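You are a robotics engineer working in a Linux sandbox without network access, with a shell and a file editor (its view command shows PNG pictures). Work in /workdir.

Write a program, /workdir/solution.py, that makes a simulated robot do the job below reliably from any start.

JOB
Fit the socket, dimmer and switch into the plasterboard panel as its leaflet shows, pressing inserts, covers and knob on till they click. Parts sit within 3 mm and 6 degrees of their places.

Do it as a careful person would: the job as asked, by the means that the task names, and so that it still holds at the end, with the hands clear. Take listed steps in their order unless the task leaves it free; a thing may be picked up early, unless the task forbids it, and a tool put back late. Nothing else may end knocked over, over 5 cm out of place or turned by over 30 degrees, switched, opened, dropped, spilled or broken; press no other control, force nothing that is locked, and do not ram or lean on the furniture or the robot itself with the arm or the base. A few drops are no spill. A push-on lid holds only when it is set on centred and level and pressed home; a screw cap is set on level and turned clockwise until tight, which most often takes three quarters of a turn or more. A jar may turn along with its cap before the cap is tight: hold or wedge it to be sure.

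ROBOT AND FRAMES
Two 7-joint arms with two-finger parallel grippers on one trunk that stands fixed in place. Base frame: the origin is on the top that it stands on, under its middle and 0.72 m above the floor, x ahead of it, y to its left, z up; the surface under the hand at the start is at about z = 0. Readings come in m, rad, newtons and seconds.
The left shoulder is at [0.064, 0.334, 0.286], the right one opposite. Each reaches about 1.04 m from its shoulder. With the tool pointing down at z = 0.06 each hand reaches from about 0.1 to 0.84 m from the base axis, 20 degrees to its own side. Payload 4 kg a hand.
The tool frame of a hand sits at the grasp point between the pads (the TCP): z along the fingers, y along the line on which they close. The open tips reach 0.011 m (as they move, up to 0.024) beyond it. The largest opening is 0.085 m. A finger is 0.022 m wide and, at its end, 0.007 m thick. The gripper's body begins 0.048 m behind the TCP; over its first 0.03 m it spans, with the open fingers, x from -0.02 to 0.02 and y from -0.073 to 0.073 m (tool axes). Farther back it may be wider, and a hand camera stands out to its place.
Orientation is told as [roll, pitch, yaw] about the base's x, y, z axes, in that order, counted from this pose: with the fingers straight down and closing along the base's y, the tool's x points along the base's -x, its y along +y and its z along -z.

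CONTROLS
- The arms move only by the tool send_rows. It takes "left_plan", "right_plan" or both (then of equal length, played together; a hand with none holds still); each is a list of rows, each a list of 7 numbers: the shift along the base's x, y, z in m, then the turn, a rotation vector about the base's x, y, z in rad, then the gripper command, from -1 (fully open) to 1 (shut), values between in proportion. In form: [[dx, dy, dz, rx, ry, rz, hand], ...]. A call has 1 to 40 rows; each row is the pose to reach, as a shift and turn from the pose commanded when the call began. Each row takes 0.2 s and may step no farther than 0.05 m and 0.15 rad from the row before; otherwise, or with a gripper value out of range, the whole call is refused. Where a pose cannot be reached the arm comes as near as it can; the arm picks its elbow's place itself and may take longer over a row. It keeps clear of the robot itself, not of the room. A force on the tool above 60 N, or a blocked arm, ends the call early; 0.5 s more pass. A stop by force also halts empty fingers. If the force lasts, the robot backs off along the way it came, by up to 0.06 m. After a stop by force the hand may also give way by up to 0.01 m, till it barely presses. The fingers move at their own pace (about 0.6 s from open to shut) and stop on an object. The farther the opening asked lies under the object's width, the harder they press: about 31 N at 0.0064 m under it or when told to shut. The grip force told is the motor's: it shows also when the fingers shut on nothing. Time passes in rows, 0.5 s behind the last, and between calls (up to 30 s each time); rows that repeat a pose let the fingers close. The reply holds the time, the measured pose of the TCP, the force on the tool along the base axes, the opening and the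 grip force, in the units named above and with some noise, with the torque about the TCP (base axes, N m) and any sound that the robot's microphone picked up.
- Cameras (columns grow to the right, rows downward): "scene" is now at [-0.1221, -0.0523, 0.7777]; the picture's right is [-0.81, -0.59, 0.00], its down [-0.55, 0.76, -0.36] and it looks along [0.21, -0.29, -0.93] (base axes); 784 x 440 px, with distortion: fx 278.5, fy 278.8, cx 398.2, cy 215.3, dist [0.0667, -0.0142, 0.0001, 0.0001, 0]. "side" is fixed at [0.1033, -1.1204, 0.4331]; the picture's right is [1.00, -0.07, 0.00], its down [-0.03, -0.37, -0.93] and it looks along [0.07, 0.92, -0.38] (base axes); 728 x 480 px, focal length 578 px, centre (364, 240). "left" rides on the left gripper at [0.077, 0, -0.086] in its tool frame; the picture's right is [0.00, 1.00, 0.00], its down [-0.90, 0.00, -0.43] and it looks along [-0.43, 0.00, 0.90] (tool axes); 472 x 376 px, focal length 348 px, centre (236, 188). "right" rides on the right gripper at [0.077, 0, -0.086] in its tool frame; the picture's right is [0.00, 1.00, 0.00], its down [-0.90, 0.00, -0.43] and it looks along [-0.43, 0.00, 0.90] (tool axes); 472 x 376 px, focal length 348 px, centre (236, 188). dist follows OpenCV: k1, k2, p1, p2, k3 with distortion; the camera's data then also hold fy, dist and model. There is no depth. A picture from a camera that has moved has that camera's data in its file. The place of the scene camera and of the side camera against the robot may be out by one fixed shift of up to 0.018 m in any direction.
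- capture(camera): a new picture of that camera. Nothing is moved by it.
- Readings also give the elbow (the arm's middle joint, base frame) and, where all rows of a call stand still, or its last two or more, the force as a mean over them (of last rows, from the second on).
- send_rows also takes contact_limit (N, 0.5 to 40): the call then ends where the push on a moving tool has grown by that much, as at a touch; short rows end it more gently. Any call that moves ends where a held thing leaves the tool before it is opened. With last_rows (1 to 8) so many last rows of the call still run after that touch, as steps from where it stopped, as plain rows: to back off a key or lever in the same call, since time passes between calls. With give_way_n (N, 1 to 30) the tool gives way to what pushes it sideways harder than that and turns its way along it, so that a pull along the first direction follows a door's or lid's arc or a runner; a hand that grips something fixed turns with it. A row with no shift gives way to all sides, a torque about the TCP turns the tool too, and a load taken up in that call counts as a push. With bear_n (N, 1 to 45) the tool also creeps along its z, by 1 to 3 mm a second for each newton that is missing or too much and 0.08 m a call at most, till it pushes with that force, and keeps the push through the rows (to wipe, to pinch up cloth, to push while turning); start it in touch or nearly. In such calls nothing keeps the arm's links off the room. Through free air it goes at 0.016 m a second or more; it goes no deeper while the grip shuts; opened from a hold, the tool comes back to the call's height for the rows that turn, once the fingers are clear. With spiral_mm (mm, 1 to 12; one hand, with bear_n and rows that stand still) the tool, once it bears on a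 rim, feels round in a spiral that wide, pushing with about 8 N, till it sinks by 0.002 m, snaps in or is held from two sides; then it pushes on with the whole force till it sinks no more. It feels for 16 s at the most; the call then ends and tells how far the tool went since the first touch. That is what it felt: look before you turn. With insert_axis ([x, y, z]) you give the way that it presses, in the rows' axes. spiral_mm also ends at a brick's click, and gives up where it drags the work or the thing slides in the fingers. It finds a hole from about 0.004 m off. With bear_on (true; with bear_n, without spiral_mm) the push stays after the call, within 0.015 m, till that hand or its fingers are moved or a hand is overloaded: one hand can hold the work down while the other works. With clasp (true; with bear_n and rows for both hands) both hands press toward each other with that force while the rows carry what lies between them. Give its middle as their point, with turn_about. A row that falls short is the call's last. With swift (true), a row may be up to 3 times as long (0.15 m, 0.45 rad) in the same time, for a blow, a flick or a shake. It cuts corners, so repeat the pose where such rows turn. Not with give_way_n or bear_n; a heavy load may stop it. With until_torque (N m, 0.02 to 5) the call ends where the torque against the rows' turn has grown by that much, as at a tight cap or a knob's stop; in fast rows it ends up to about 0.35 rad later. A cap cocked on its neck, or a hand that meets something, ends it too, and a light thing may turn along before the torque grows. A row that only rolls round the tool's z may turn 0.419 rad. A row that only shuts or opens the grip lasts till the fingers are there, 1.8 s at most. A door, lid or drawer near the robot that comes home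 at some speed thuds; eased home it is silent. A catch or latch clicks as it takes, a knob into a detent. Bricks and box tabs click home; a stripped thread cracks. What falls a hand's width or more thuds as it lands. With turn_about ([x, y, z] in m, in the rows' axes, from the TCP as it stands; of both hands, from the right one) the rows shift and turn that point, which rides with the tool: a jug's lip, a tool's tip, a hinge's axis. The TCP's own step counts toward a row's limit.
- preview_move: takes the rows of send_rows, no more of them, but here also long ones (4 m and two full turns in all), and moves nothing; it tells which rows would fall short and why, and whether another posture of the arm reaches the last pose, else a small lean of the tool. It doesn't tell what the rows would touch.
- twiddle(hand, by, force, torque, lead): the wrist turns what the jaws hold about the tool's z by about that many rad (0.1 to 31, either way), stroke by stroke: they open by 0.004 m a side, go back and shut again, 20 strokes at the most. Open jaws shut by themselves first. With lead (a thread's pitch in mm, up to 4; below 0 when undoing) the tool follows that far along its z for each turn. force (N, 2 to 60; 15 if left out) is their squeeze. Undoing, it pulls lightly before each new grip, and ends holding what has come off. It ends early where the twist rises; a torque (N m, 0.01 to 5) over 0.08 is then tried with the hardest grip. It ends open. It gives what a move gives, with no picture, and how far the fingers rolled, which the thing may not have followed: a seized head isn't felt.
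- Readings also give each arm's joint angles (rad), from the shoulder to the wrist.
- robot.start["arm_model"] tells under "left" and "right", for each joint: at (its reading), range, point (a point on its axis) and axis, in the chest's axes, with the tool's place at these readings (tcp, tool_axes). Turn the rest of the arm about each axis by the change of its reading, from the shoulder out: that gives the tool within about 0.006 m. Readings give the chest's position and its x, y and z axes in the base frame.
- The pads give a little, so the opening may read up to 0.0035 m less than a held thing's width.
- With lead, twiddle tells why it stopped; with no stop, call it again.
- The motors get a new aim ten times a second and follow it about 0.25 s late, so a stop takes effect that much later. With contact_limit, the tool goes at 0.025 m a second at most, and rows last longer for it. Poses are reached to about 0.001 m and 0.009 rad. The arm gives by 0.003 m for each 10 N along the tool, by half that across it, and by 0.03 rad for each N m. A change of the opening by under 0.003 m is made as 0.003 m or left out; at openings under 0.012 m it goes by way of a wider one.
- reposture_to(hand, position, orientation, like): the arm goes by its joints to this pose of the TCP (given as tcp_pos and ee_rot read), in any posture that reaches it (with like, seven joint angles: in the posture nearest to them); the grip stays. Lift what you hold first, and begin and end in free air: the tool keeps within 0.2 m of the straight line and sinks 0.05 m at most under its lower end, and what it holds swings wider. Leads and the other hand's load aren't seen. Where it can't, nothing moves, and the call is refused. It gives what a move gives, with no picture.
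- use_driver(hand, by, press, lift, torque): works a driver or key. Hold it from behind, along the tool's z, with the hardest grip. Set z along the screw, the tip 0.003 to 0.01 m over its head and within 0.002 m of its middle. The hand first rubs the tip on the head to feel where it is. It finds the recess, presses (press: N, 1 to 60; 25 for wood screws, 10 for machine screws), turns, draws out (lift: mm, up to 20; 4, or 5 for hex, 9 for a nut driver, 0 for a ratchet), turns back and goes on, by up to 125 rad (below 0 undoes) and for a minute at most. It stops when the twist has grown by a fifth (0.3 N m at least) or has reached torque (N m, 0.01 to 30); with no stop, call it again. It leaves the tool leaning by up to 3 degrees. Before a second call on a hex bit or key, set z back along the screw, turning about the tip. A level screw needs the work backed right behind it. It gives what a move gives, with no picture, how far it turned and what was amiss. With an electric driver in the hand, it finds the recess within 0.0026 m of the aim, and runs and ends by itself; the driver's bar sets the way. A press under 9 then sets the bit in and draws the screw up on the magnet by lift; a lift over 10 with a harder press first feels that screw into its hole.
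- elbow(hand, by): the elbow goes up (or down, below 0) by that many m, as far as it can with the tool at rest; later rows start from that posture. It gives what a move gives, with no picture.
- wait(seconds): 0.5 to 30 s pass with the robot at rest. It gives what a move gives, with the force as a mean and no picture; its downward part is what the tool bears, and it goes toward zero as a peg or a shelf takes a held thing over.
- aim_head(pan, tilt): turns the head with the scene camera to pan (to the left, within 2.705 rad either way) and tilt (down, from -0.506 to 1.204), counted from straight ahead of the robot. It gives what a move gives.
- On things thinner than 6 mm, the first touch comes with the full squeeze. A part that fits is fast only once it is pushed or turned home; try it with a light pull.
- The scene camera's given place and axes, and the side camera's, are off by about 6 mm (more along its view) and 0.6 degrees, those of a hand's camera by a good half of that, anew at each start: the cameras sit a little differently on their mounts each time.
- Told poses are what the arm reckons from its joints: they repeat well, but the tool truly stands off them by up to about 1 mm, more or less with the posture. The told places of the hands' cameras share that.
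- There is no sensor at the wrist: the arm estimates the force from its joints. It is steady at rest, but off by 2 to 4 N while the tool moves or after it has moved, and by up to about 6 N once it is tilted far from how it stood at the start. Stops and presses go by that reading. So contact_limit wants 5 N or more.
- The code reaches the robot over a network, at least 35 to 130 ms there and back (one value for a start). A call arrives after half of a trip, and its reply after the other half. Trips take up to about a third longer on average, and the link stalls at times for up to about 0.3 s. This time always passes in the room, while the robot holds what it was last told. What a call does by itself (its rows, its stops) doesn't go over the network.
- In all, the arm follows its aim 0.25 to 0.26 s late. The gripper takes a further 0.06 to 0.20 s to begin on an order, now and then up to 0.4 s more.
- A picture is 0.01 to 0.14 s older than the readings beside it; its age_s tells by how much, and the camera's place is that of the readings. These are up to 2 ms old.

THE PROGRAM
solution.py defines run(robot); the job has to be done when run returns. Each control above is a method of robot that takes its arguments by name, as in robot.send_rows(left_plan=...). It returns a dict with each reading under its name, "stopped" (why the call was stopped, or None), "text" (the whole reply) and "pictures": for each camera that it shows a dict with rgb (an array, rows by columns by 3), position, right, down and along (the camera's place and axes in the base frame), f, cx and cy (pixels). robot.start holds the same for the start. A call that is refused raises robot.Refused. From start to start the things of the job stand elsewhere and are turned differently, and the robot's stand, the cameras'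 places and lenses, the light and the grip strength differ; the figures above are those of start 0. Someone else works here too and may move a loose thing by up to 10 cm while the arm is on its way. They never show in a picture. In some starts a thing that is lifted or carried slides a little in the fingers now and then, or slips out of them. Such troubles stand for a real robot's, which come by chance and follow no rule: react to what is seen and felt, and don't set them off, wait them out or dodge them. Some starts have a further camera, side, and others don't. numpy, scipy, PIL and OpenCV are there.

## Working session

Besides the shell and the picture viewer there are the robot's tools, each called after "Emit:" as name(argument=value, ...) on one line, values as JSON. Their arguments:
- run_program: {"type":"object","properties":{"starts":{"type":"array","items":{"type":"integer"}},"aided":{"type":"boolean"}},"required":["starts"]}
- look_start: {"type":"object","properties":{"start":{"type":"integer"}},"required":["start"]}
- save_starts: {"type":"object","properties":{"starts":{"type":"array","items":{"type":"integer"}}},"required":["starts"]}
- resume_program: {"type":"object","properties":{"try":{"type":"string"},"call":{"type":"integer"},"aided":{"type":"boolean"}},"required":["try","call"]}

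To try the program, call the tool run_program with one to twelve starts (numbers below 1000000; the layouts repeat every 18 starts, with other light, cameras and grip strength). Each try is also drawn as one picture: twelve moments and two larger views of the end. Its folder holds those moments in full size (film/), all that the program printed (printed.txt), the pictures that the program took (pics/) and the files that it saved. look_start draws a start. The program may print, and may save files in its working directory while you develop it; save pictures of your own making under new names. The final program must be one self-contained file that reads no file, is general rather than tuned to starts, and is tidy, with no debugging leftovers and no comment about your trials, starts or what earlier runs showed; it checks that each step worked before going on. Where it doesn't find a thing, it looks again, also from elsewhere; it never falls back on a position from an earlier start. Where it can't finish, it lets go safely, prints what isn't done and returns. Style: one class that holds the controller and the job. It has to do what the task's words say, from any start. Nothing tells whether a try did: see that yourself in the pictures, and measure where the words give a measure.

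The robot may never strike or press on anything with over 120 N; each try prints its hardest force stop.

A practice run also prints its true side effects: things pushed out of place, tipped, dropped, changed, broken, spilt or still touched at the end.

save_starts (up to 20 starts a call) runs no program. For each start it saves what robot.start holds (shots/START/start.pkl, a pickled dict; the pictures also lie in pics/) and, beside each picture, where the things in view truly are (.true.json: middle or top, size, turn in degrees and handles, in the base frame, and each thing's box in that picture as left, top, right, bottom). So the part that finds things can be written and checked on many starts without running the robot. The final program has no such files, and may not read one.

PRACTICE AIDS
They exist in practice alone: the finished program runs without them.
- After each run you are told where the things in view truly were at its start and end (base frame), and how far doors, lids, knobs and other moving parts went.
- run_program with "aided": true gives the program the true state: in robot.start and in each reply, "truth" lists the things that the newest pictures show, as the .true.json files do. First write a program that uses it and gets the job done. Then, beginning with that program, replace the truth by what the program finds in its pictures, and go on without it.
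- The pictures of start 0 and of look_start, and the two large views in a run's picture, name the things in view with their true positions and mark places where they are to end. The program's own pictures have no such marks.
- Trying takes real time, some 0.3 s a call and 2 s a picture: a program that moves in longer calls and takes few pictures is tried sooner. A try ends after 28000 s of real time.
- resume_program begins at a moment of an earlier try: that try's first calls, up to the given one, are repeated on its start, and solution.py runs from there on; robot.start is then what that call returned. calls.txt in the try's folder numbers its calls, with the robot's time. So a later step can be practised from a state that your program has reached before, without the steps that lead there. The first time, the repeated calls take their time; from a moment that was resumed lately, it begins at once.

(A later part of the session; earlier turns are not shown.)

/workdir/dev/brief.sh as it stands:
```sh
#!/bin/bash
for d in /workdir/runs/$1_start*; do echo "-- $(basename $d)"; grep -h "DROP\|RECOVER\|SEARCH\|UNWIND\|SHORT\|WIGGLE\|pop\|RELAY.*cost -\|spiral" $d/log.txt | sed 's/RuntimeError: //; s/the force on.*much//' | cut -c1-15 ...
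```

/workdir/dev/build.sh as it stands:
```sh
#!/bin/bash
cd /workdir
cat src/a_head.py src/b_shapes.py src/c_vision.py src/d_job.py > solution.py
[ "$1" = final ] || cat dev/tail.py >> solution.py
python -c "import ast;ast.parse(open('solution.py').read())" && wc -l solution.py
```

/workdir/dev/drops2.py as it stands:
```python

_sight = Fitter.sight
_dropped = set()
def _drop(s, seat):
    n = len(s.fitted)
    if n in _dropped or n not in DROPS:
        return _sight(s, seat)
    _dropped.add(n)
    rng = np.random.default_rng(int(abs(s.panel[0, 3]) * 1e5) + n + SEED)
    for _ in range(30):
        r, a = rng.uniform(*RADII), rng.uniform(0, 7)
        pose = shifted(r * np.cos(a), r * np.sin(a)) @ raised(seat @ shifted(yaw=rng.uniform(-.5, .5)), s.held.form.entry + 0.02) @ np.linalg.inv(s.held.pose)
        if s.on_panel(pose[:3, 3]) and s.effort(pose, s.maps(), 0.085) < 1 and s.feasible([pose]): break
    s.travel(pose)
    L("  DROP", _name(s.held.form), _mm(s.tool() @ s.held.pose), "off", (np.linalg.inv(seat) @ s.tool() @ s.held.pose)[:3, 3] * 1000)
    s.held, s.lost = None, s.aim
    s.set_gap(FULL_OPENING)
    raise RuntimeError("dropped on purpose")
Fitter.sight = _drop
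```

Emit:
resume_program(try="047_start118", call=537)

```text
start 118: the program ran to its end; ended at 1822 s after 310 calls; force stops 0; side effects: none; picture: runs/049_start118/film.png
truly, at the start (base frame, m): wall box middle [0.122, -0.024, 0.024], turned -74.0 degrees; wall box middle [0.247, -0.057, 0.024], turned -79.0 degrees; wall box middle [0.405, -0.066, 0.024], turned -58.0 degrees; triple frame middle [0.406, -0.356, 0.006], turned -81.0 degrees; socket insert middle [0.458, -0.546, 0.02], turned -100.0 degrees; dimmer insert middle [0.144, -0.468, 0.028], turned -67.0 degrees; switch insert middle [0.246, -0.526, 0.02], turned -94.0 degrees; socket cover middle [0.224, 0.072, 0.007], turned -108.0 degrees; dimmer cover middle [0.32, -0.649, 0.007], turned -95.0 degrees; switch rocker middle [0.361, 0.033, 0.007], turned -75.0 degrees; dimmer knob middle [0.366, -0.534, 0.008], turned -121.0 degrees; panel leaflet middle [0.596, -0.15, 0.133], turned -85.0 degrees; worn stator middle [0.34, 0.155, 0.05], turned -90.0 degrees; wing nut middle [0.43, 0.17, 0.012], turned -120.0 degrees; new stator middle [0.24, 0.16, 0.05], turned -90.0 degrees
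truly, at the end (base frame, m): triple frame middle [0.26, -0.28, 0.062], turned -90.0 degrees; socket insert middle [0.26, -0.209, 0.05], turned -90.0 degrees; dimmer insert middle [0.26, -0.28, 0.057], turned -89.0 degrees; socket cover middle [0.26, -0.209, 0.066], turned -90.0 degrees; dimmer cover middle [0.26, -0.28, 0.066], turned -90.0 degrees; switch rocker middle [0.26, -0.351, 0.066], turned -90.0 degrees; dimmer knob middle [0.26, -0.28, 0.082], turned 35.0 degrees; scrap tray middle [0.275, 0.545, 0.018], turned -90.0 degrees; outlet flange middle [0.405, 0.375, 0.027], turned -87.0 degrees; panel leaflet middle [0.596, -0.15, 0.133], turned -85.0 degrees; pump leaflet middle [0.649, 0.335, 0.133], turned -90.0 degrees; wing nut middle [0.43, 0.245, 0.012], turned -70.0 degrees; new stator middle [0.24, 0.16, 0.05], turned -90.0 degrees; worn stator middle [0.34, 0.155, 0.05], turned -90.0 degrees
knob: it slipped out of the fingers
```

```bash
cd /workdir; grep -v "travel\|unwind" runs/049_start118/log.txt | sed 's/the force on.*much//' | cut -c1-190
```

```text
  RECOVER #0 pic 0  w 0.0847 [ 300.9 -274.3  134.1] -159.9 sup 0.00 []
== start ('knob', 1)
  SEARCH knob [ 300.9 -274.3   74. ] #4-18 [] merits [(0, 2.8), (0, 2.8), (0, 2.8), (0, 2.8)]
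  SEARCH knob [ 361.8 -285.6    8. ] #21-34 [('[ 360.5 -285.5   16.6] -121.7', 'tilt 3.12')] merits [(280, 3.1), (280, 3.1), (280, 3.1), (280, 3.1)]
  plan knob [ 360.5 -285.5   16.6] -121.7 cost 3.41 turn 68 lean -0.12 ('RELAY', '[ 443.  -361.4   16. ] 170.8')
  measure True [ 0.4 -0.   0.1] [11. -8. -0.] sup 0.99
  plan knob [ 360.9 -285.6   16.7] -121.7 cost 3.11 turn 68 lean -0.12 ('RELAY', '[ 443.  -361.4   16. ] 170.8')
  measure True [-0.2 -0.2 -0.4] [  5. -13.   0.] sup 1.00
  measure True [-0.1 -0.1  0. ] [ 1. -5.  0.] sup 1.00
   #52 t=1146 {'contact_limit': 7} z=28.7 tip=4.3 F [1.9, -1.1, 0.4] w 0.0343  
  SEARCH knob [ 443.  -361.4    8. ] #58-72 [('[ 443.8 -360.5   15.4] 112.3', 'tilt 3.10')] merits [(294, 3.1), (294, 3.1), (294, 3.1), (292, 3.1)]
  plan knob [ 443.8 -360.5   15.4] 112.3 cost 1.76 turn -0 lean 0.81 ('RELAY', '[ 260.3 -540.1   17.5] 22.3')
  measure True [ 0.1 -0.9 -0.5] [10. -3. -0.] sup 1.00
  plan knob [ 443.9 -361.4   14.9] 112.3 cost 1.46 turn -0 lean 0.81 ('RELAY', '[ 260.3 -540.1   17.5] 22.3')
  measure True [-0.   0.3  0.4] [ 4. -6.  0.] sup 1.00
  measure True [-0.1 -0.   0. ] [ 3. -3. -0.] sup 1.00
   #89 t=1258 {'contact_limit': 7} z=33.4 tip=9.0 F [-1.4, 2.2, 1.1] w 0.0339  
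  SEARCH knob [ 268.3 -532.1    8. ] #96-109 [('[ 259.4 -538.    15.8] 21.0', 'tilt 1.57')] merits [(240, 1.6), (239, 1.6), (238, 1.6), (232, 1.6)]
  plan knob [ 259.4 -538.    15.8] 21.0 cost 0.51 turn -158 lean 0.69 ('RELAY', '[ 438.7 -440.7    0. ] -91.5')
  measure True [ 0.7 -0.2  1.5] [  5. -14.   7.] sup 0.97
  plan knob [ 260.2 -538.2   17.4] 21.2 cost 0.21 turn -158 lean 0.69 ('RELAY', '[ 438.7 -440.7    0. ] -91.3')
  measure True [2.8 1.2 0.5] [  9. -23.  -4.] sup 1.00
  measure True [ 0.9  0.1 -0.2] [-0.  0.  1.] sup 1.00
   #124 t=1346 {} z=48.4 tip=24.2 F [3.3, -1.3, -2.2] w 0.0 the held thing left the tool; the comman 
  RECOVER #124 pic 28  w 0.0 [ 290.7 -528.    48.4] -158.3 sup 1.00 ['knob: it slipped out of the fingers']
  SEARCH knob [ 202.7 -608.     8. ] #131-145 [('[ 207.  -603.3   16.1] 134.7', 'tilt 3.11')] merits [(286, 3.1), (284, 3.1), (284, 3.1), (284, 3.1)]
  plan knob [ 207.  -603.3   16.1] 134.7 cost 2.31 turn 90 lean 0.81 ('RELAY', '[ 260.3 -540.1   17.5] 150.1')
  measure True [-0.5 -0.2 -0.2] [ 4. -9. -0.] sup 1.00
  plan knob [ 206.6 -603.4   15.9] 134.7 cost 2.01 turn 90 lean 0.81 ('RELAY', '[ 260.3 -540.1   17.5] 150.1')
  measure True [-0.  -0.2  0.1] [ 0. -4.  0.] sup 1.00
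  measure True [ 0.2 -0.  -0.3] [ 1. -3. -0.] sup 0.96
   #163 t=1456 {'contact_limit': 7} z=34.0 tip=9.6 F [3.4, 0.1, -0.3] w 0.0343  
  SEARCH knob [ 252.3 -540.1    8. ] #169-182 [('[ 247.7 -547.5   14.5] 44.3', 'tilt 1.50')] merits [(84, 1.5), (75, 1.5), (71, 1.5), (35, 1.6)]
  plan knob [ 247.7 -547.5   14.5] 44.3 cost 0.44 turn -0 lean -0.81 ('RELAY', '[ 380.8 -413.8    0. ] 134.3')
  measure True [-1.4 -0.9 -0.2] [-1.  1. -3.] sup 0.91
  plan knob [ 246.3 -548.4   14.3] 44.1 cost 0.26 turn -0 lean -0.92 ('RELAY', '[ 306.1 -495.3    5.2] 134.1')
  measure True [ 0.1 -0.  -0.5] [-20.  22.  -6.] sup 0.86
  measure True [0.1 0.4 1.3] [ 4. -4. -5.] sup 0.97
   #200 t=1552 {'contact_limit': 7} z=36.2 tip=10.9 F [0.6, 0.2, 0.0] w 0.0343  
  SEARCH knob [ 306.1 -495.3    8. ] #207-220 [('[ 306.3 -493.5   16.4] 14.7', 'tilt 3.08')] merits [(286, 3.1), (282, 3.1), (280, 3.1), (280, 3.1)]
  plan knob [ 306.3 -493.5   16.4] 14.7 cost 1.72 turn -135 lean -0.81 ('RELAY', '[ 443.  -361.4   17.5] -75.3')
  measure True [ 0.7 -0.5  0.1] [43.  5.  0.] sup 0.99
  plan knob [ 307.  -493.9   16.5] 14.7 cost 1.42 turn -135 lean -0.81 ('RELAY', '[ 443.  -361.4   17.5] -75.3')
  measure True [-0.8 -0.1 -0.4] [18.  4. -0.] sup 0.97
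  measure True [-0.   0.1  0.2] [-2. -1.  0.] sup 0.90
   #237 t=1646 {'contact_limit': 7} z=35.1 tip=10.7 F [0.8, 0.4, 1.2] w 0.0343  
  SEARCH knob [ 443.  -369.4    8. ] #243-256 [('[ 440.7 -361.5   15.7] -74.4', 'tilt 1.56')] merits [(78, 1.6), (20, 1.5), (-13, 1.5), (-50, 1.5)]
  plan knob [ 440.7 -361.5   15.7] -74.4 cost 0.54 turn 180 lean 0.69 ('RELAY', '[ 450.5 -218.3    0. ] 60.6')
  measure True [-0.1 -1.1  2.1] [-6. -2. -7.] sup 0.97
  plan knob [ 440.7 -362.6   17.8] -74.9 cost 0.23 turn 180 lean 0.69 ('RELAY', '[ 450.5 -218.3    0. ] 60.1')
  measure True [ 0.5 -1.3 -0.2] [10.  3. -5.] sup 0.98
  measure True [ 0.6 -2.3  0.3] [-2. -1. -1.] sup 0.98
   #274 t=1751 {'contact_limit': 7} z=32.6 tip=7.6 F [2.8, 1.4, 0.8] w 0.0336  
  RECOVER #276 pic 60  w 0.0423 [ 422.7 -266.7   82.6] -119.9 sup 0.98 ['knob: it slipped out of the fingers']
  UNWIND [ 0.3  0.1  1.   1.7  3.1 -1.4 -3. ] [-0.7  0.1 -0.1  1.7  0.   1.3 -0. ]
  plan knob [ 450.5 -218.3    0. ] 60.1 cost 0.81 turn -67 lean -0.28 final
  plan knob [ 451.9 -217.8    0.1] -0.0 cost 0.66 turn -23 lean -0.35 final
  plan knob [ 452.  -217.5    0.1] -0.0 cost 0.36 turn -23 lean -0.35 final
  measure True [-0.1 -0.2  0.1] [-0.  0. -0.] sup 0.94
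  measure True [-0.3 -0.1  0. ] [-0.  0. -0.] sup 0.96
  held  [ 1.3  0.4 -0.8] [-2.  2.  0.] sup 1.00 top 0.13
  drift 11 [0.2 0.  0.1] [ 0.  0. -0.] sup 0.84 n 411
   #305 t=1815 {'contact_limit': 7} z=106.1 tip=80.5 F [-0.7, 0.9, 2.7] w 0.0347  
  lower_in True [ 0.3 -0.1  0.9] [ 3. -2.  1.]
   #306 t=1817 {'contact_limit': 22} z=104.8 tip=79.2 F [1.3, 0.4, 1.1] w 0.0347  snap
  drift 11 [ 0.3  0.2 -0.1] [ 0. -0.  0.] sup 0.87 n 534
  inspect [0.3 0.4 0.1] [-2.  2.  0.] sup 1.00 n 53
== ('knob', 1) None t=1822 #310
```

```bash
cd /workdir; for r in 046_start110 046_start113 047_start120; do echo "-- $r"; grep -B16 -A18 "RECOVER.*not home" runs/$r/log.txt | grep -v "travel\|unwind\|plan" | sed 's/the force on.*much//' | cut -c1-150; done; echo; for k in socket dimmer switch; do echo $k; for f in runs/04[367]_*/log.txt; do sed -n "/== start ('$k insert'/,/^== ('/p" $f | grep inspect | head -1 | sed 's/.*\] \[//; s/\].*//' | awk '{printf "%d ", $3}'; done; echo; done
```

```text
-- 046_start110
  held  [0.6 0.9 0.5] [ 2. -2. 11.] sup 0.71 top 0.13
  held  [ 0.1  0.4 -0.4] [0. 2. 1.] sup 0.53 top 0.13
  held SLID [-0.1  0.9 -0.3] [11. 12. 62.] sup 0.90 top 0.13
  held  [-0. -0. -0.] [0. 1. 2.] sup 0.93 top 0.13
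  drift 4 [-0.1 -0.2 -0.1] [-0. -0.  1.] sup 0.80 n 171
   #169 t=312 {'contact_limit': 7} z=84.6 tip=61.8 F [-1.1, 0.4, -0.1] w 0.0429  
  lower_in True [ 0.3 -0.2  1.5] [-4. -1. -2.]
  held  [-0.2 -0.4 -0. ] [ 1. -3. 16.] sup 0.93 top 0.13
  TURN -0.8 w 0.0429 [-1.0, 0.3, -0.9] 34.6
  held  [-0.4 -0.2 -0.3] [ 1. -2. 14.] sup 0.89 top 0.13
   #173 t=315 {'contact_limit': 22} z=82.3 tip=59.5 F [-0.7, 0.0, -3.9] w 0.0429  snap
  drift 4 [ 0.  -0.5 -0.2] [0. 1. 2.] sup 0.90 n 273
  inspect [-0.5 -0.2 -0.6] [-1.  1. 22.] sup 0.93 n 159
  RECOVER #177 pic 42  w 0.0848 [ 260.1 -208.2  128.3] -162.1 sup 0.93 ['socket insert: it is not home']
  measure True [0.1 0.4 0.2] [1. 1. 1.] sup 0.87
  measure True [ 0.1 -0.1  0.5] [ 2. -3. -1.] sup 0.92
  measure True [0.  0.2 0. ] [0. 1. 0.] sup 0.86
   #196 t=345 {} z=113.2 tip=90.5 F [-0.8, 0.3, -2.4] w 0.0435 None pop
  held  [-0.2  0.3 -0.1] [0. 6. 5.] sup 0.79 top 0.13
  held  [-0.2  0.4  0.2] [-3.  6.  4.] sup 0.92 top 0.13
  held SLID [-0.2  0.4  0.2] [-3.  7.  5.] sup 0.92 top 0.13
  held  [-0.  0. -0.] [-0.  0.  1.] sup 0.92 top 0.13
  drift 4 [-0.1 -0.1 -0.2] [ 0. -0.  2.] sup 0.87 n 188
   #205 t=359 {'contact_limit': 7} z=84.7 tip=62.0 F [-0.7, 0.6, 0.5] w 0.0435  
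  lower_in True [ 0.4 -0.1  2.2] [-1. -2.  2.]
--
== ('switch rocker', 2) None t=645 #410
== start ('knob', 1)
  measure True [0.3 0.3 0.2] [-0.  0. -0.] sup 0.94
  measure True [0.1 0.3 0.2] [-0.  0. -0.] sup 0.94
  held  [-0.1  0.3 -0.5] [  4. -12.   0.] sup 1.00 top 0.13
  drift 11 [ 0.1 -0.2  0. ] [-0.  0. -0.] sup 0.78 n 351
   #433 t=676 {'contact_limit': 7} z=105.0 tip=80.3 F [-0.4, 1.1, 0.2] w 0.0347  
  lower_in True [0.2 0.1 1.3] [-5.  3. -6.]
   #434 t=678 {'contact_limit': 22} z=102.6 tip=77.9 F [-0.7, 1.5, -3.5] w 0.0347  snap
  drift 11 [-0.  -0.1 -0.1] [-0. -0. -0.] sup 0.75 n 466
  inspect [0.2 0.4 0.6] [-3.  1. -0.] sup 0.98 n 51
== ('knob', 1) None t=682 #438
  RECOVER #438 pic 90  w 0.0851 [ 262.6 -278.5  148.8] -157.8 sup 0.98 ['socket insert: it is not home']
-- 046_start113
  held  [ 0.4 -0.  -0.6] [-0. -2. -2.] sup 0.56 top 0.13
  held  [ 0.1  0.1 -0.4] [-1.  5. -3.] sup 0.59 top 0.13
  held SLID [-0.8 -0.4 -1.2] [-13.  14. -41.] sup 0.69 top 0.13
  held  [ 0.6 -0.2  0.4] [ -3.  -6. -21.] sup 0.83 top 0.13
  drift 4 [-0.2  0.6 -0.3] [-0.  0.  2.] sup 0.84 n 219
   #180 t=337 {'contact_limit': 7} z=85.0 tip=62.3 F [0.1, 1.0, 1.0] w 0.0436  
  lower_in True [-0.4 -0.5  1.7] [-6.  3.  5.]
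  held  [ 0.4  0.2 -0.1] [  1.  -3. -18.] sup 0.93 top 0.13
  TURN 0.7 w 0.0436 [-0.2, 0.9, 0.6] 33.4
  held  [ 0.4  0.2 -0. ] [  1.  -3. -16.] sup 0.89 top 0.13
   #184 t=341 {'contact_limit': 22} z=82.0 tip=59.3 F [-0.5, 0.0, -2.3] w 0.0436  snap
  drift 4 [-0.2  0.6 -0.1] [0. 1. 3.] sup 0.83 n 276
  inspect [-0.4 -0.3 -0.3] [  1.   2. -20.] sup 0.96 n 164
  RECOVER #188 pic 44  w 0.0848 [ 261.3 -208.6  127.5] -175.3 sup 0.96 ['socket insert: it is not home']
  measure True [-0.3 -0.5 -0.4] [-2. -0.  1.] sup 0.94
  measure True [0.3 0.2 0.8] [ 4. -2. -2.] sup 0.92
  measure True [0.5 0.4 0.3] [ 2. -3. -1.] sup 0.92
   #204 t=369 {} z=113.6 tip=90.9 F [0.4, 0.4, -1.9] w 0.0436 None pop
  held  [ 1.   0.2 -0. ] [-1.  5.  3.] sup 0.90 top 0.13
  drift 4 [-0.2  0.3 -0.2] [0. 0. 2.] sup 0.89 n 186
   #211 t=379 {'contact_limit': 7} z=84.9 tip=62.2 F [0.1, 0.8, 1.2] w 0.0436  
  lower_in True [-0.1  0.4  2.2] [8. 2. 5.]
  held  [-0.3 -0.2 -0.7] [ 2. -3.  3.] sup 0.89 top 0.13
  TURN -0.5 w 0.0436 [0.4, 1.0, 0.5] 33.8
  held  [-0.2 -0.1 -0.4] [ 2. -3.  2.] sup 0.90 top 0.13
   #215 t=383 {'contact_limit': 22} z=81.9 tip=59.2 F [0.3, 0.1, -1.0] w 0.0432  snap
  drift 4 [-0.4  0.3 -0.1] [-0.  0.  1.] sup 0.89 n 276
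--
  measure True [-0.4 -0.1 -0.2] [-0. -0.  0.] sup 0.96
  measure True [-0.1 -0.1 -0.3] [-0. -0.  0.] sup 0.92
  held  [-1.3 -0.4  2.1] [-15.  37.  -0.] sup 0.90 top 0.13
  held  [-0.8 -0.4  1.8] [-12.  29.  -0.] sup 0.97 top 0.13
  held SLID [2.3 0.8 5.2] [-8. 13.  0.] sup 1.00 top 0.13
  held  [0.1 0.  0.1] [ 0. -1.  0.] sup 1.00 top 0.13
  drift 11 [-0.4  0.4  0. ] [ 0.  0. -1.] sup 0.76 n 331
   #481 t=778 {'contact_limit': 7} z=100.0 tip=75.6 F [1.2, 2.2, 0.8] w 0.0348  
  lower_in True [ 1.  -0.1  2. ] [ 3. -4.  1.]
   #482 t=780 {'contact_limit': 22} z=99.1 tip=74.7 F [0.3, 1.3, 1.2] w 0.0348  snap
  drift 11 [-0.5  0.4  0.1] [ 0.  1. -0.] sup 0.79 n 515
  inspect [0.2 0.3 0.7] [-1.  1.  0.] sup 0.96 n 51
== ('knob', 1) None t=785 #486
  RECOVER #486 pic 97  w 0.0848 [ 260.6 -279.6  143.6] -157.4 sup 0.96 ['socket insert: it is not home']
-- 047_start120
  measure True [0.5 0.1 0.2] [ 0. -0.  4.] sup 0.89
  measure True [0.1 0.1 0.1] [-0.  0. -4.] sup 0.83
  held  [-0.2 -0.3  0.5] [ 1. 15.  5.] sup 0.79 top 0.13
  held  [-0.4 -0.4  0.5] [ 1. 15.  6.] sup 0.88 top 0.13
  held SLID [-0.4 -0.6  0.5] [-3. 16. 11.] sup 0.91 top 0.13
  held  [-0. -0. -0.] [-0.  0.  1.] sup 0.91 top 0.13
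  drift 5 [-0.3 -0.1  0.3] [-1. -0.  3.] sup 0.70 n 295
   #316 t=796 {'contact_limit': 7} z=86.5 tip=62.1 F [-0.3, 0.4, -0.4] w 0.044  
  lower_in True [-0.9 -0.3  2. ] [ 2.  4. -2.]
   #317 t=798 {'contact_limit': 22} z=85.0 tip=60.6 F [0.3, 0.5, -1.6] w 0.044  snap
  drift 5 [-0.5 -0.2  0.4] [-1. -0.  4.] sup 0.77 n 361
  inspect [-0.4  0.3 -0.4] [  7.  -3. -20.] sup 0.97 n 154
  RECOVER #321 pic 83  w 0.0851 [ 266.8 -279.8  130.5] 179.4 sup 0.97 ['dimmer insert: it is not home']
  measure True [ 0.1  0.1 -0. ] [-2.  5.  1.] sup 1.00
  measure True [0.2 0.1 0.1] [ 2. -7. -1.] sup 0.95
  measure True [ 0.3  0.  -0.3] [  2. -11.   0.] sup 0.85
   #340 t=828 {} z=113.6 tip=90.4 F [0.0, 0.8, -2.1] w 0.044 None pop
  held  [-0.1 -0.1  0.4] [-1. 10. -7.] sup 0.92 top 0.13
  drift 5 [-0.3 -0.2  0.2] [-1. -0.  4.] sup 0.80 n 293
   #347 t=838 {'contact_limit': 7} z=84.6 tip=61.4 F [-1.0, 1.8, 0.9] w 0.044  
  lower_in True [-0.   0.4  1.2] [ 4. -6.  3.]
   #348 t=840 {'contact_limit': 22} z=83.4 tip=60.2 F [-0.6, 0.4, -1.1] w 0.044  snap
  drift 5 [-0.4  0.1  0.4] [-0. -0.  3.] sup 0.75 n 329
  inspect [-0.7  0.4 -0.9] [ 6.  4. 15.] sup 0.99 n 158
== ('dimmer insert', 1) None t=845 #352
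== start ('switch insert', 2)

socket
-12 -15 -4 -1 -9 -12 -7 -24 4 -6 1 -15 5 22 1 -10 -20 -3 0 -12 14 -3 5 5 -8 -8 -3 
dimmer
-1 3 0 3 -12 5 -6 7 1 -4 1 3 3 1 -13 -5 4 -1 13 9 -2 8 0 10 8 -20 9 
switch
6 -5 4 -2 -8 2 -2 -7 6 0 1 5 -3 -3 -4 6 6 -8 -6 3 11 -5 0 -7 0 -8 2 
```

```bash
cd /workdir; for r in 046_start108 046_start114 046_start119 047_start117; do echo "-- $r"; grep -B5 -A4 "RECOVER.*slipped" runs/$r/log.txt | grep -v "unwind\|plan\|^==\|measure\|inspect\|drift\|340.6\|snap" | sed 's/the force on.*much//' | cut -c1-170 | head -14; done
```

```text
-- 046_start108
  travel #184 [ 347.6 -512.1  118. ] 165.5 [0.38, -0.53, 0.14, 0.28, -0.14, -0.0] j [-0.4  0.4  0.2  2.  -0.   0.8  0.3]
   #199 t=343 {} z=130.0 tip=105.3 F [0.6, 0.2, 0.9] w 0.0323 the held thing left the tool; the comman 
  RECOVER #199 pic 43  w 0.0323 [ 233.6 -441.4  130. ] 166.0 sup 0.87 ['switch insert: it slipped out of the fingers']
  travel #205 [ 266.8 -432.5  274.8] 15.0 [0.31, -0.26, 0.28, -2.62, 0.3, 0.0] j [-0.1  0.   0.2  2.   0.1  1.4 -2.6]
  travel #208 [ 286.4 -498.4  169.1] 45.0 [0.28, -0.64, 0.19, -1.72, 0.0, 0.0] j [-0.5  0.1  0.2  2.2 -0.   0.8 -1.7]
--
  travel #272 [276.2  61.1  91.4] 101.1 [0.4, 0.96, 0.11, -2.34, -0.21, -0.0] j [ 0.9  0.5 -0.1  2.  -0.3  0.5 -2.1]
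   #283 t=502 {} z=87.9 tip=61.7 F [1.6, 1.4, 0.6] w 0.0 the held thing left the tool; the comman 
  RECOVER #283 pic 61  w 0.0 [ 455.  -288.8   87.9] 101.1 sup 0.91 ['socket cover: it slipped out of the fingers']
  travel #289 [ 430.7 -313.1  274.8] -135.0 [0.31, -0.15, 0.28, 0.94, 0.3, 0.0] j [-0.4  0.1 -0.3  1.9 -0.3  1.   1.1]
  travel #292 [ 450.5 -214.   157. ] 90.0 [0.41, 0.29, 0.18, -1.86, 0.0, 0.0] j [ 0.3  0.4  0.   1.9 -0.   0.9 -1.8]
--
  lower_in True [0.3 0.2 1. ] [ 7. -4.  1.]
  RECOVER #437 pic 86  w 0.0853 [ 264.2 -278.3  148.1] -157.6 sup 1.00 ['socket cover: it slipped out of the fingers']
-- 046_start114
  travel #118 [ 262.9 -208.7  128.9] 180.0 [0.26, 0.5, 0.15, -0.5, -0.07, -0.0] j [ 0.3  0.2 -0.2  2.4  0.   0.6 -0.5]
  held  [0.4 0.3 0.6] [2. 1. 7.] sup 0.84 top 0.13
   #120 t=210 {} z=129.6 tip=104.5 F [-1.0, 0.4, -0.8] w 0.0 the held thing left the tool; the comman 
  RECOVER #120 pic 29  w 0.0 [353.4 -52.3 129.6] 179.7 sup 0.84 ['socket insert: it slipped out of the fingers']
  travel #126 [344.5 -85.5 274.8] -105.0 [0.3, 0.54, 0.28, 0.77, 0.3, 0.0] j [ 0.3  0.1 -0.2  2.  -0.2  0.9  0.9]
  travel #129 [293.3 -32.2 170.1] 135.0 [0.38, 0.91, 0.19, -1.69, 0.0, 0.0] j [ 0.9  0.3 -0.   1.9  0.   0.9 -1.7]
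--
   #157 t=312 {} z=72.5 tip=46.3 F [0.2, 2.4, 0.0] w 0.0 the held thing left the tool; the comman 
  RECOVER #157 pic 37  w 0.0 [241.4 -64.7  72.5] -46.2 sup 0.98 ['socket insert: it slipped out of the fingers']
  travel #163 [265.7 -89.  274.8] -45.0 [0.32, 0.58, 0.28, 1.78, 0.3, 0.0] j [-0.5  0.7 -1.8  1.9  0.5  1.3  0.9]
  travel #166 [252.4 -70.6 170. ] 135.0 [0.32, 0.93, 0.19, -1.72, 0.0, 0.0] j [ 0.4  0.3 -0.6  2.1  0.2  0.8 -2. ]
--
  lower_in True [0.2 0.4 1.4] [-3. -0. -1.]
  RECOVER #424 pic 89  w 0.0851 [ 264.7 -277.5  147.6] -157.6 sup 0.98 ['socket insert: it slipped out of the fingers']
-- 046_start119
  travel #134 [261.2 -27.8 128.9] -157.4 [0.38, 0.95, 0.15, -0.56, -0.07, 0.0] j [ 0.9  0.4 -0.1  2.   0.   0.8 -0.6]
  held  [-0.5  0.4 -0. ] [2. 2. 4.] sup 0.89 top 0.13
  held SLID [-0.5  0.7  0. ] [9. 6. 4.] sup 0.92 top 0.13
  held  [-0.  0.  0.] [ 1.  0. -0.] sup 0.92 top 0.13
   #136 t=238 {} z=128.3 tip=103.2 F [-0.3, 0.3, 1.4] w 0.0 the held thing left the tool; the comman 
  RECOVER #136 pic 32  w 0.0 [ 272.5 -139.7  128.3] -157.2 sup 0.92 ['socket insert: it slipped out of the fingers']
  travel #142 [ 296.8 -164.   274.8] -45.0 [0.32, 0.32, 0.28, 2.03, 0.3, 0.0] j [ 0.2  0.1 -0.1  1.9 -0.3  1.3  2.1]
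  travel #145 [272.  -83.2 170.1] 120.0 [0.33, 0.86, 0.19, -1.91, 0.0, 0.0] j [ 1.   0.2  0.2  2.1 -0.1  0.8 -1.8]
--
  lower_in True [ 0.7 -0.1  1.1] [ 1. -3.  3.]
  RECOVER #443 pic 93  w 0.0848 [ 263.3 -278.3  147.8] -157.3 sup 0.98 ['socket insert: it slipped out of the fingers']
-- 047_start117
  travel #151 [ 522.3 -480.3  118. ] -173.1 [0.51, -0.3, 0.14, 0.42, -0.07, 0.0] j [-0.8  0.8 -0.9  1.5  0.7  1.2 -0.1]
   #162 t=316 {} z=83.9 tip=58.9 F [0.4, -1.1, 1.1] w 0.0213 the held thing left the tool; the comman 
  RECOVER #162 pic 37  w 0.0213 [ 517.7 -480.7   83.9] -173.2 sup 0.89 ['socket insert: it slipped out of the fingers']
  travel #168 [ 484.5 -471.8  274.8] 165.0 [0.36, -0.34, 0.28, 0.08, 0.3, 0.0] j [-1.1  0.3 -1.   1.8  0.4  0.9 -0.3]
  travel #171 [ 515.6 -483.8  170. ] 60.0 [0.48, -0.33, 0.19, -1.77, 0.0, 0.0] j [-0.6  0.6 -0.4  1.6  0.3  1.  -2. ]
```

```bash
cd /workdir; dev/build.sh; echo 'DROPS, RADII, SEED = (0,2,3,4,5,6), (0.003,0.05), 0' >> solution.py; cat dev/drops2.py >> solution.py
```

```text
1697 solution.py
```

Emit:
run_program(starts=[122,123,124,125])

```text
start 122: the program ran to its end; ended at 1417 s after 735 calls; force stops 0; side effects: none; picture: runs/050_start122/film.png
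truly, at the start (base frame, m): wall box middle [0.122, -0.167, 0.024], turned -54.0 degrees; wall box middle [0.239, -0.073, 0.024], turned -101.0 degrees; wall box middle [0.407, -0.035, 0.024], turned -76.0 degrees; triple frame middle [0.383, -0.213, 0.006], turned -96.0 degrees; socket insert middle [0.484, -0.533, 0.02], turned -83.0 degrees; dimmer insert middle [0.123, -0.485, 0.028], turned -85.0 degrees; switch insert middle [0.325, -0.481, 0.02], turned -98.0 degrees; socket cover middle [0.1, -0.026, 0.007], turned -73.0 degrees; dimmer cover middle [0.181, -0.575, 0.007], turned -92.0 degrees; switch rocker middle [0.388, 0.067, 0.007], turned -118.0 degrees; dimmer knob middle [0.309, -0.605, 0.008], turned -115.0 degrees; worn stator middle [0.34, 0.155, 0.05], turned -90.0 degrees; panel leaflet middle [0.595, -0.217, 0.133], turned -94.0 degrees; wing nut middle [0.43, 0.17, 0.012], turned -120.0 degrees; new stator middle [0.24, 0.16, 0.05], turned -90.0 degrees; wing nut middle [0.43, 0.245, 0.012], turned -70.0 degrees
truly, at the end (base frame, m): wall box middle [0.26, -0.35, 0.034], turned 4.0 degrees; wall box middle [0.26, -0.28, 0.034], turned -92.0 degrees; wall box middle [0.259, -0.209, 0.034], turned -96.0 degrees; triple frame middle [0.26, -0.28, 0.062], turned -90.0 degrees; socket insert middle [0.26, -0.209, 0.05], turned -90.0 degrees; dimmer insert middle [0.26, -0.28, 0.057], turned -90.0 degrees; switch insert middle [0.26, -0.351, 0.05], turned -90.0 degrees; socket cover middle [0.26, -0.209, 0.066], turned -91.0 degrees; dimmer cover middle [0.26, -0.28, 0.066], turned -90.0 degrees; switch rocker middle [0.26, -0.351, 0.066], turned -90.0 degrees; dimmer knob middle [0.26, -0.28, 0.082], turned -70.0 degrees; scrap tray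 middle [0.275, 0.545, 0.018], turned -90.0 degrees; outlet flange middle [0.405, 0.375, 0.027], turned -87.0 degrees; pump leaflet middle [0.649, 0.335, 0.133], turned -90.0 degrees; wing nut middle [0.43, 0.245, 0.012], turned -70.0 degrees
wall box: dropped on purpose
wall box: dropped on purpose
socket insert: dropped on purpose
dimmer insert: it slipped out of the fingers
dimmer insert: dropped on purpose
switch insert: dropped on purpose
frame: dropped on purpose
switch rocker: it slipped out of the fingers

start 123: the program ran to its end; ended at 1384 s after 699 calls; force stops 0; side effects: none; picture: runs/050_start123/film.png
truly, at the start (base frame, m): wall box middle [0.109, -0.064, 0.024], turned -97.0 degrees; wall box middle [0.287, -0.068, 0.024], turned -100.0 degrees; wall box middle [0.416, -0.037, 0.024], turned -84.0 degrees; triple frame middle [0.409, -0.351, 0.006], turned -89.0 degrees; socket insert middle [0.395, -0.585, 0.02], turned -85.0 degrees; dimmer insert middle [0.17, -0.504, 0.028], turned -83.0 degrees; switch insert middle [0.294, -0.497, 0.02], turned -107.0 degrees; socket cover middle [0.247, 0.026, 0.007], turned -54.0 degrees; dimmer cover middle [0.221, -0.596, 0.007], turned -88.0 degrees; switch rocker middle [0.393, 0.051, 0.007], turned -74.0 degrees; dimmer knob middle [0.315, -0.632, 0.008], turned -95.0 degrees; worn stator middle [0.34, 0.155, 0.05], turned -90.0 degrees; wing nut middle [0.43, 0.17, 0.012], turned -120.0 degrees; new stator middle [0.24, 0.16, 0.05], turned -90.0 degrees; panel leaflet middle [0.656, -0.266, 0.133], turned -93.0 degrees; wing nut middle [0.43, 0.245, 0.012], turned -70.0 degrees
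truly, at the end (base frame, m): wall box middle [0.26, -0.351, 0.034], turned -3.0 degrees; wall box middle [0.261, -0.28, 0.034], turned -87.0 degrees; wall box middle [0.26, -0.209, 0.034], turned -180.0 degrees; triple frame middle [0.26, -0.28, 0.062], turned -90.0 degrees; socket insert middle [0.26, -0.209, 0.05], turned -90.0 degrees; dimmer insert middle [0.26, -0.28, 0.057], turned -90.0 degrees; switch insert middle [0.26, -0.351, 0.05], turned 90.0 degrees; socket cover middle [0.26, -0.209, 0.066], turned -90.0 degrees; dimmer cover middle [0.26, -0.28, 0.066], turned -90.0 degrees; switch rocker middle [0.26, -0.351, 0.066], turned -90.0 degrees; dimmer knob middle [0.26, -0.28, 0.082], turned -76.0 degrees; scrap tray middle [0.275, 0.545, 0.018], turned -90.0 degrees; outlet flange middle [0.405, 0.375, 0.027], turned -87.0 degrees; pump leaflet middle [0.649, 0.335, 0.133], turned -90.0 degrees; wing nut middle [0.43, 0.245, 0.012], turned -70.0 degrees
wall box: dropped on purpose
wall box: dropped on purpose
socket insert: it slipped out of the fingers
dimmer insert: dropped on purpose
switch insert: dropped on purpose
frame: dropped on purpose

start 124: the program ran to its end; ended at 1385 s after 648 calls; force stops 0; side effects: none; picture: runs/050_start124/film.png
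truly, at the start (base frame, m): wall box middle [0.108, -0.063, 0.024], turned -84.0 degrees; wall box middle [0.274, -0.042, 0.024], turned -107.0 degrees; wall box middle [0.408, -0.056, 0.024], turned -81.0 degrees; triple frame middle [0.402, -0.233, 0.006], turned -82.0 degrees; socket insert middle [0.434, -0.559, 0.02], turned -73.0 degrees; dimmer insert middle [0.181, -0.495, 0.028], turned -118.0 degrees; switch insert middle [0.329, -0.503, 0.02], turned -104.0 degrees; socket cover middle [0.175, 0.038, 0.007], turned -101.0 degrees; dimmer cover middle [0.196, -0.601, 0.007], turned -99.0 degrees; switch rocker middle [0.31, 0.063, 0.007], turned -78.0 degrees; dimmer knob middle [0.352, -0.597, 0.008], turned -116.0 degrees; panel leaflet middle [0.628, -0.233, 0.133], turned -100.0 degrees; worn stator middle [0.34, 0.155, 0.05], turned -90.0 degrees; wing nut middle [0.43, 0.17, 0.012], turned -120.0 degrees; new stator middle [0.24, 0.16, 0.05], turned -90.0 degrees
truly, at the end (base frame, m): wall box middle [0.259, -0.28, 0.034], turned -89.0 degrees; wall box middle [0.26, -0.209, 0.034], turned -90.0 degrees; wall box middle [0.259, -0.351, 0.034], turned 92.0 degrees; triple frame middle [0.323, -0.533, 0.011], turned -124.0 degrees; socket insert middle [0.26, -0.209, 0.05], turned 0.0 degrees; dimmer insert middle [0.26, -0.28, 0.057], turned -90.0 degrees; switch insert middle [0.26, -0.351, 0.05], turned -90.0 degrees; socket cover middle [0.175, 0.038, 0.007], turned -101.0 degrees; dimmer cover middle [0.196, -0.601, 0.007], turned -99.0 degrees; switch rocker middle [0.31, 0.063, 0.007], turned -78.0 degrees; dimmer knob middle [0.352, -0.597, 0.008], turned -116.0 degrees; scrap tray middle [0.275, 0.545, 0.018], turned -90.0 degrees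; outlet flange middle [0.405, 0.375, 0.027], turned -87.0 degrees; pump leaflet middle [0.649, 0.335, 0.133], turned -90.0 degrees; wing nut middle [0.43, 0.245, 0.012], turned -70.0 degrees
wall box: dropped on purpose
wall box: dropped on purpose
socket insert: dropped on purpose
dimmer insert: dropped on purpose
switch insert: it was not between the fingers
switch insert: dropped on purpose
switch insert: it was not seen in the fingers
frame: dropped on purpose
frame: it slipped out of the fingers
frame: it is out of reach
frame: it is out of reach
frame: it is out of reach
frame: it is out of reach
frame: it is out of reach
frame: it is out of reach
frame: it is out of reach
frame: it is out of reach
frame: it is out of reach
frame: it is out of reach
frame: it is out of reach
frame: it is out of reach
frame: it is out of reach
frame: it is out of reach
frame: it is out of reach
frame: it is out of reach
frame: it is out of reach
frame: given up
Not fitted: frame, socket cover, dimmer cover, switch rocker, knob

start 125: the program ran to its end; ended at 1888 s after 870 calls; force stops 0; side effects: none; picture: runs/050_start125/film.png
truly, at the start (base frame, m): wall box middle [0.504, 0.241, 0.024], turned -166.0 degrees; wall box middle [0.605, 0.053, 0.024], turned -169.0 degrees; wall box middle [0.603, -0.13, 0.024], turned 152.0 degrees; triple frame middle [0.428, -0.035, 0.006], turned -173.0 degrees; socket insert middle [0.102, -0.089, 0.02], turned -179.0 degrees; dimmer insert middle [0.251, 0.238, 0.028], turned -177.0 degrees; switch insert middle [0.177, 0.027, 0.02], turned -175.0 degrees; socket cover middle [0.615, 0.148, 0.007], turned 175.0 degrees; dimmer cover middle [0.119, 0.2, 0.007], turned -169.0 degrees; switch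 rocker middle [0.719, -0.04, 0.007], turned 164.0 degrees; dimmer knob middle [0.1, 0.095, 0.008], turned 176.0 degrees
truly, at the end (base frame, m): wall box middle [0.441, 0.09, 0.034], turned 86.0 degrees; wall box middle [0.37, 0.089, 0.034], turned -179.0 degrees; wall box middle [0.299, 0.09, 0.034], turned -91.0 degrees; triple frame middle [0.37, 0.09, 0.062], turned 180.0 degrees; socket insert middle [0.441, 0.09, 0.05], turned -91.0 degrees; dimmer insert middle [0.37, 0.09, 0.057], turned 179.0 degrees; switch insert middle [0.299, 0.09, 0.05], turned 180.0 degrees; socket cover middle [0.441, 0.09, 0.066], turned 180.0 degrees; dimmer cover middle [0.37, 0.09, 0.066], turned 0.0 degrees; switch rocker middle [0.299, 0.09, 0.066], turned 179.0 degrees; dimmer knob middle [0.37, 0.09, 0.082], turned -162.0 degrees
wall box: dropped on purpose
wall box: dropped on purpose
socket insert: dropped on purpose
dimmer insert: dropped on purpose
switch insert: dropped on purpose
frame: dropped on purpose
frame: something is in the way
dimmer cover: it slipped out of the fingers
dimmer cover: it slipped out of the fingers
dimmer cover: the arm did not get there
```

```bash
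cd /workdir; sed -n "/== start ('frame'/,\$p" runs/050_start124/log.txt | grep -v "unwind\|340.6" | sed 's/the force on.*much//' | cut -c1-200 | head -40; echo; sed -n "/== start ('wall box', 0/,/== start ('dimmer insert/p" runs/050_start122/log.txt | grep -v "unwind\|travel\|measure\|plan" | sed 's/the force on.*much//' | cut -c1-170
```

```text
== start ('frame', 1)
  plan frame [ 412.  -229.3   -0.1] 103.4 cost 1.99 turn 180 lean 0.00 ('RELAY', '[433.9 -86.9   0. ] 103.4')
  travel #508 [ 445.5 -221.4   92.5] -76.6 [0.4, 0.27, 0.12, 1.53, 0.0, 0.0] j [-0.4  0.8 -1.   1.9  0.8  0.9  0.8]
  plan frame [ 412.  -229.2   -0.3] 103.4 cost 1.69 turn 180 lean 0.00 ('RELAY', '[433.9 -86.9   0. ] 103.4')
  measure True [-0.2 -0.1 -0. ] [ 0. -1.  1.] sup 1.00
  measure True [ 0.2 -0.3  0.1] [ 0.  0. -0.] sup 1.00
  travel #520 [467.4 -79.   57.6] -76.6 [0.48, 0.55, 0.08, 1.25, 0.0, 0.0] j [ 0.   0.9 -0.9  1.7  0.8  0.9  0.6]
   #521 t=1062 {'contact_limit': 7} z=27.3 tip=2.7 F [-0.6, -0.1, 2.7] w 0.0124  
  plan frame [433.9 -86.9   0. ] 103.4 cost 0.57 turn 180 lean -0.35 final
  travel #525 [427.8 -61.2  79.2] -76.6 [0.51, 0.83, 0.08, 0.98, -0.35, 0.0] j [ 0.4  0.9 -0.7  1.6  0.9  1.3  0.3]
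  plan frame [434.5 -87.4  -0.4] 103.5 cost 0.27 turn 180 lean -0.35 final
  measure True [-0.2 -0.3  0.2] [ 0. -0. -0.] sup 0.98
  measure True [-0.2  0.5 -0.1] [ 1. -1. -0.] sup 0.95
  travel #541 [ 229.8 -265.3  124.2] -91.5 [0.24, 0.78, 0.13, 0.76, -0.35, -0.0] j [ 0.1  0.4 -0.9  2.4  0.6  0.9  0.1]
  DROP frame [ 229.2 -269.2  106. ] 88.5 off [10.9 30.7 50. ]
  RECOVER #542 pic 118  w 0.0852 [ 229.4 -265.   124.2] -91.5 sup 0.95 ['frame: dropped on purpose']
  travel #548 [ 239.9 -227.5  216.9] 75.0 [0.28, 0.75, 0.23, -2.59, 0.3, 0.0] j [ 0.6  0.1 -0.2  2.2  0.2  1.2 -2.7]
  travel #551 [ 199.6 -213.   209.5] 120.0 [0.24, 1.27, 0.2, -2.32, 0.45, 0.0] j [ 0.8  0.1 -0.4  2.3  0.4  1.2 -2.6]
  travel #554 [ 257.4 -292.9  216.9] -45.0 [0.26, -0.1, 0.23, 2.46, 0.3, 0.0] j [-0.9  0.1 -0.9  2.2 -0.1  1.1  2.5]
  travel #557 [ 245.4 -323.5  209.5] -75.0 [0.25, -0.51, 0.2, 2.34, 0.45, 0.0] j [-1.1  0.1 -0.7  2.3 -0.3  1.1  2.5]
  SEARCH frame [ 229.8 -265.3   72. ] #546-559 [('[ 224.5 -268.7   70.1] 97.8', 'tilt 0.39')] merits [(1095, 0.4), (1091, 0.4), (1087, 0.4), (73, 2.7)]
  plan frame [ 224.5 -268.7   70.1] 97.8 cost 0.12 turn 90 lean -0.58 ('RELAY', '[ 408.6 -146.3    0. ] 142.8')
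  travel #561 [ 233.  -228.4  164.6] -173.3 [0.26, 0.49, 0.18, -0.38, -0.19, 0.05] j [-0.3  0.2 -0.9  2.3  0.2  0.9 -0.6]
  measure True [ 0.1 -0.1 -0. ] [-0.  2.  0.] sup 1.00
  plan frame [ 224.6 -268.8   70. ] 97.9 cost -0.18 turn 90 lean -0.58 ('RELAY', '[ 408.6 -146.3    0. ] 142.9')
  measure True [-0.5  0.  -0. ] [ 1. -4.  1.] sup 0.96
  measure True [-0.1  0.  -0.2] [-1.  1. -1.] sup 0.93
  RECOVER #574 pic 125  w 0.0156 [ 390.1 -114.    61.9] -127.0 sup 0.93 ['frame: it slipped out of the fingers']
   #580 t=1205 {} z=274.6 tip=261.4 F [-0.6, 0.3, 1.8] w 0.0852 None thud
  travel #580 [ 380.3 -148.1  274.8] -105.0 [0.31, 0.31, 0.28, 1.0, 0.3, 0.0] j [-0.6  0.2 -1.   1.9 -0.1  0.9  1. ]
  travel #583 [ 450.2 -297.3  274.8] -150.0 [0.31, -0.04, 0.28, 0.57, 0.3, 0.0] j [-0.7  0.1 -0.8  1.9 -0.1  0.9  0.6]
  travel #586 [ 300.  -500.1  156. ] 45.0 [0.29, -0.62, 0.18, -1.74, 0.0, 0.0] j [-0.7  0.2 -0.1  2.2  0.   0.7 -1.8]
  travel #589 [ 293.8 -458.4  150.9] 105.0 [0.21, -0.19, 0.16, -1.12, 0.3, 0.0] j [-0.4  0.1 -0.3  2.4  0.6  0.6 -1.6]
  travel #592 [ 309.4 -496.2  156. ] 180.0 [0.3, -0.59, 0.18, 0.59, 0.0, 0.0] j [-1.2  0.3 -0.8  2.2  0.3  0.8  0.3]
  travel #595 [ 251.7 -526.3  143.5] -150.0 [0.27, -1.29, 0.14, 1.82, 0.45, 0.0] j [-2.2  0.7 -1.3  2.3  0.3  0.6  1.2]
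  SEARCH frame [ 303.9 -496.2    6. ] #584-597 [('[ 324.6 -534.6   25.3] 56.2', 'tilt 3.00')] merits [(392, 3.0), (388, 3.0), (380, 3.0), (376, 3.0)]
  RECOVER #597 pic 131  w 0.0852 [ 340.2 -521.9  326.2] 145.5 sup 0.34 ['frame: it is out of reach']
  RECOVER #600 pic 131  w 0.0852 [ 340.2 -521.9  326.2] 145.5 sup 0.34 ['frame: it is out of reach']
  RECOVER #603 pic 131  w 0.0852 [ 340.2 -521.9  326.2] 145.5 sup 0.34 ['frame: it is out of reach']
  RECOVER #606 pic 131  w 0.0852 [ 340.2 -521.9  326.2] 145.5 sup 0.34 ['frame: it is out of reach']

== start ('wall box', 0)
  DROP wall box [ 283.1 -190.3   76.3] -13.0 off [23.5 18.4 66. ]
  RECOVER #49 pic 13  w 0.0848 [ 284.1 -189.7  128.8] -148.0 sup 0.97 ['wall box: dropped on purpose']
  SEARCH wall box [ 284.3 -189.5   89.5] #53-66 [('[238.2 -72.7  -0.1] -10.5', 'tilt 0.00'), ('[ 120.6 -165.6    0. ] 37.5', 'tilt 0.00'), ('[ 282.4 -189.6   55.8] 146.5'
  held  [-0.  -0.3  0. ] [-0. -0.  0.] sup 0.98 top 0.14
  drift 1 [-0.3 -1.5 -0.1] [ 0.  0. -0.] sup 0.82 n 121
   #81 t=195 {'contact_limit': 7} z=73.8 tip=56.2 F [-2.1, -2.1, 1.4] w 0.0672  
  lower_in True [-0.3  0.1 11. ] [-2. -2.  4.]
  drift 1 [-0.  -1.3 -0.2] [ 1. -0. -0.] sup 0.89 n 218
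  inspect [-0.5  0.4 -0.7] [  1.   9. 314.] sup 1.00 n 144
   #87 t=207 {'contact_limit': 7} z=77.6 tip=56.9 F [-0.7, -0.7, 0.8] w 0.0547  
  TURN -18.0 w 0.055 [-1.2, -1.5, 6.7] 1.3
  drift 1 [-0.2 -1.5 -0.1] [ 1. -0. -0.] sup 0.88 n 222
  inspect [-0.9  0.8 -0.6] [ 3.  5. 26.] sup 0.99 n 142
== ('wall box', 0) None t=214 #93
== start ('wall box', 1)
  held  [-0.2  0.1 -1.1] [ 2.  3. -0.] sup 0.95 top 0.13
  drift 2 [-0.2 -0.3 -0.3] [ 0. -1.  2.] sup 0.89 n 217
   #112 t=242 {'contact_limit': 7} z=75.2 tip=56.4 F [-1.2, -1.2, 1.2] w 0.0672  
  lower_in True [-0.1 -0.5 10.3] [-7.  4. -3.]
  drift 2 [-0.1 -0.6 -0.2] [-0. -0.  2.] sup 0.92 n 329
  inspect [-0.2 -1.  -0.4] [ 5.  5. 79.] sup 1.00 n 144
   #118 t=254 {'contact_limit': 7} z=79.1 tip=57.3 F [-2.0, 0.2, 0.5] w 0.055  
  TURN -4.5 w 0.055 [-3.7, -0.5, 6.3] 0.9
  drift 2 [-0.1 -0.6 -0.2] [-0. -0.  3.] sup 0.93 n 330
  inspect [ 0.1 -0.6 -0.4] [  5.   6. -26.] sup 1.00 n 144
== ('wall box', 1) None t=260 #124
== start ('wall box', 2)
  DROP wall box [ 274.1 -364.6   76.6] -12.8 off [ 15.  -14.   66.3]
  RECOVER #143 pic 32  w 0.0848 [ 278.5 -363.4  130.9] -170.3 sup 0.97 ['wall box: dropped on purpose']
  SEARCH wall box [ 278.9 -363.2   89.5] #147-160 [('[ 267.8 -357.1   48.5] -144.7', 'tilt 0.61')] merits [(656, 0.6), (650, 0.6), (650, 0.6), (641, 0.6)]
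   #178 t=374 {'contact_limit': 7} z=54.8 tip=34.8 F [-3.9, -1.7, 1.9] w 0.0672  
  held  [ 0.1 -0.3 -0.3] [-3.  6. -0.] sup 0.99 top 0.13
  drift 3 [-0.3 -0.6  0. ] [ 0.  1. -1.] sup 0.86 n 207
   #199 t=406 {'contact_limit': 7} z=75.1 tip=56.3 F [-1.9, -1.6, 1.4] w 0.0669  
  lower_in True [-0.5 -0.5 10.7] [-1.  2.  4.]
  drift 3 [-0.  -0.7 -0.2] [ 0.  0. -2.] sup 0.88 n 236
  inspect [-0.5 -0.7 -0.6] [  6.   3. 131.] sup 1.00 n 144
   #205 t=418 {'contact_limit': 7} z=78.8 tip=57.2 F [-1.6, 2.3, 1.3] w 0.0557  
  TURN -7.5 w 0.0557 [-2.3, 1.6, 7.3] 0.6
  drift 3 [-0.3 -0.5 -0.2] [ 0.  0. -2.] sup 0.90 n 237
  inspect [-1.1  0.2 -0.6] [ 6.  3. -0.] sup 1.00 n 144
== ('wall box', 2) None t=424 #211
== start ('socket insert', 0)
  DROP socket insert [ 252.5 -193.7   77.4] 103.2 off [14.9  7.  47.7]
  RECOVER #230 pic 48  w 0.0851 [ 254.3 -193.4  130.5] -166.8 sup 0.96 ['socket insert: dropped on purpose']
  SEARCH socket insert [ 254.5 -194.    86. ] #234-247 [('[ 258.4 -208.9   30.3] -74.9', 'tilt 0.02')] merits [(488, 0.0), (488, 0.0), (488, 0.0), (488, 0.0)]
  held  [ 0.4 -0.3  0.7] [ 0.  3. -6.] sup 0.92 top 0.13
  drift 4 [-0.2 -0.6 -0.1] [-0. -0.  3.] sup 0.82 n 181
   #267 t=541 {'contact_limit': 7} z=83.8 tip=61.1 F [-1.9, -1.6, 0.5] w 0.0435  
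  lower_in True [ 0.5 -0.6  1.7] [ 2. -1.  1.]
  held  [-0.1  0.1 -0.2] [ 1. -4.  8.] sup 0.88 top 0.13
  TURN -0.5 w 0.0435 [-0.7, -2.4, -0.6] 43.6
  held  [-0.3  0.2 -0.4] [ 2. -4.  7.] sup 0.86 top 0.13
   #271 t=544 {'contact_limit': 22} z=83.5 tip=60.8 F [-1.6, -1.0, 0.6] w 0.0435  
   #272 t=547 {'contact_limit': 30} z=81.5 tip=58.8 F [-0.2, -2.5, -0.2] w 0.0435  snap
  drift 4 [ 0.1 -1.1 -0.1] [0. 0. 2.] sup 0.80 n 247
  inspect [-0.8 -0.3 -1. ] [ 5.  4. -4.] sup 0.92 n 158
== ('socket insert', 0) None t=551 #276
== start ('dimmer insert', 1)
```

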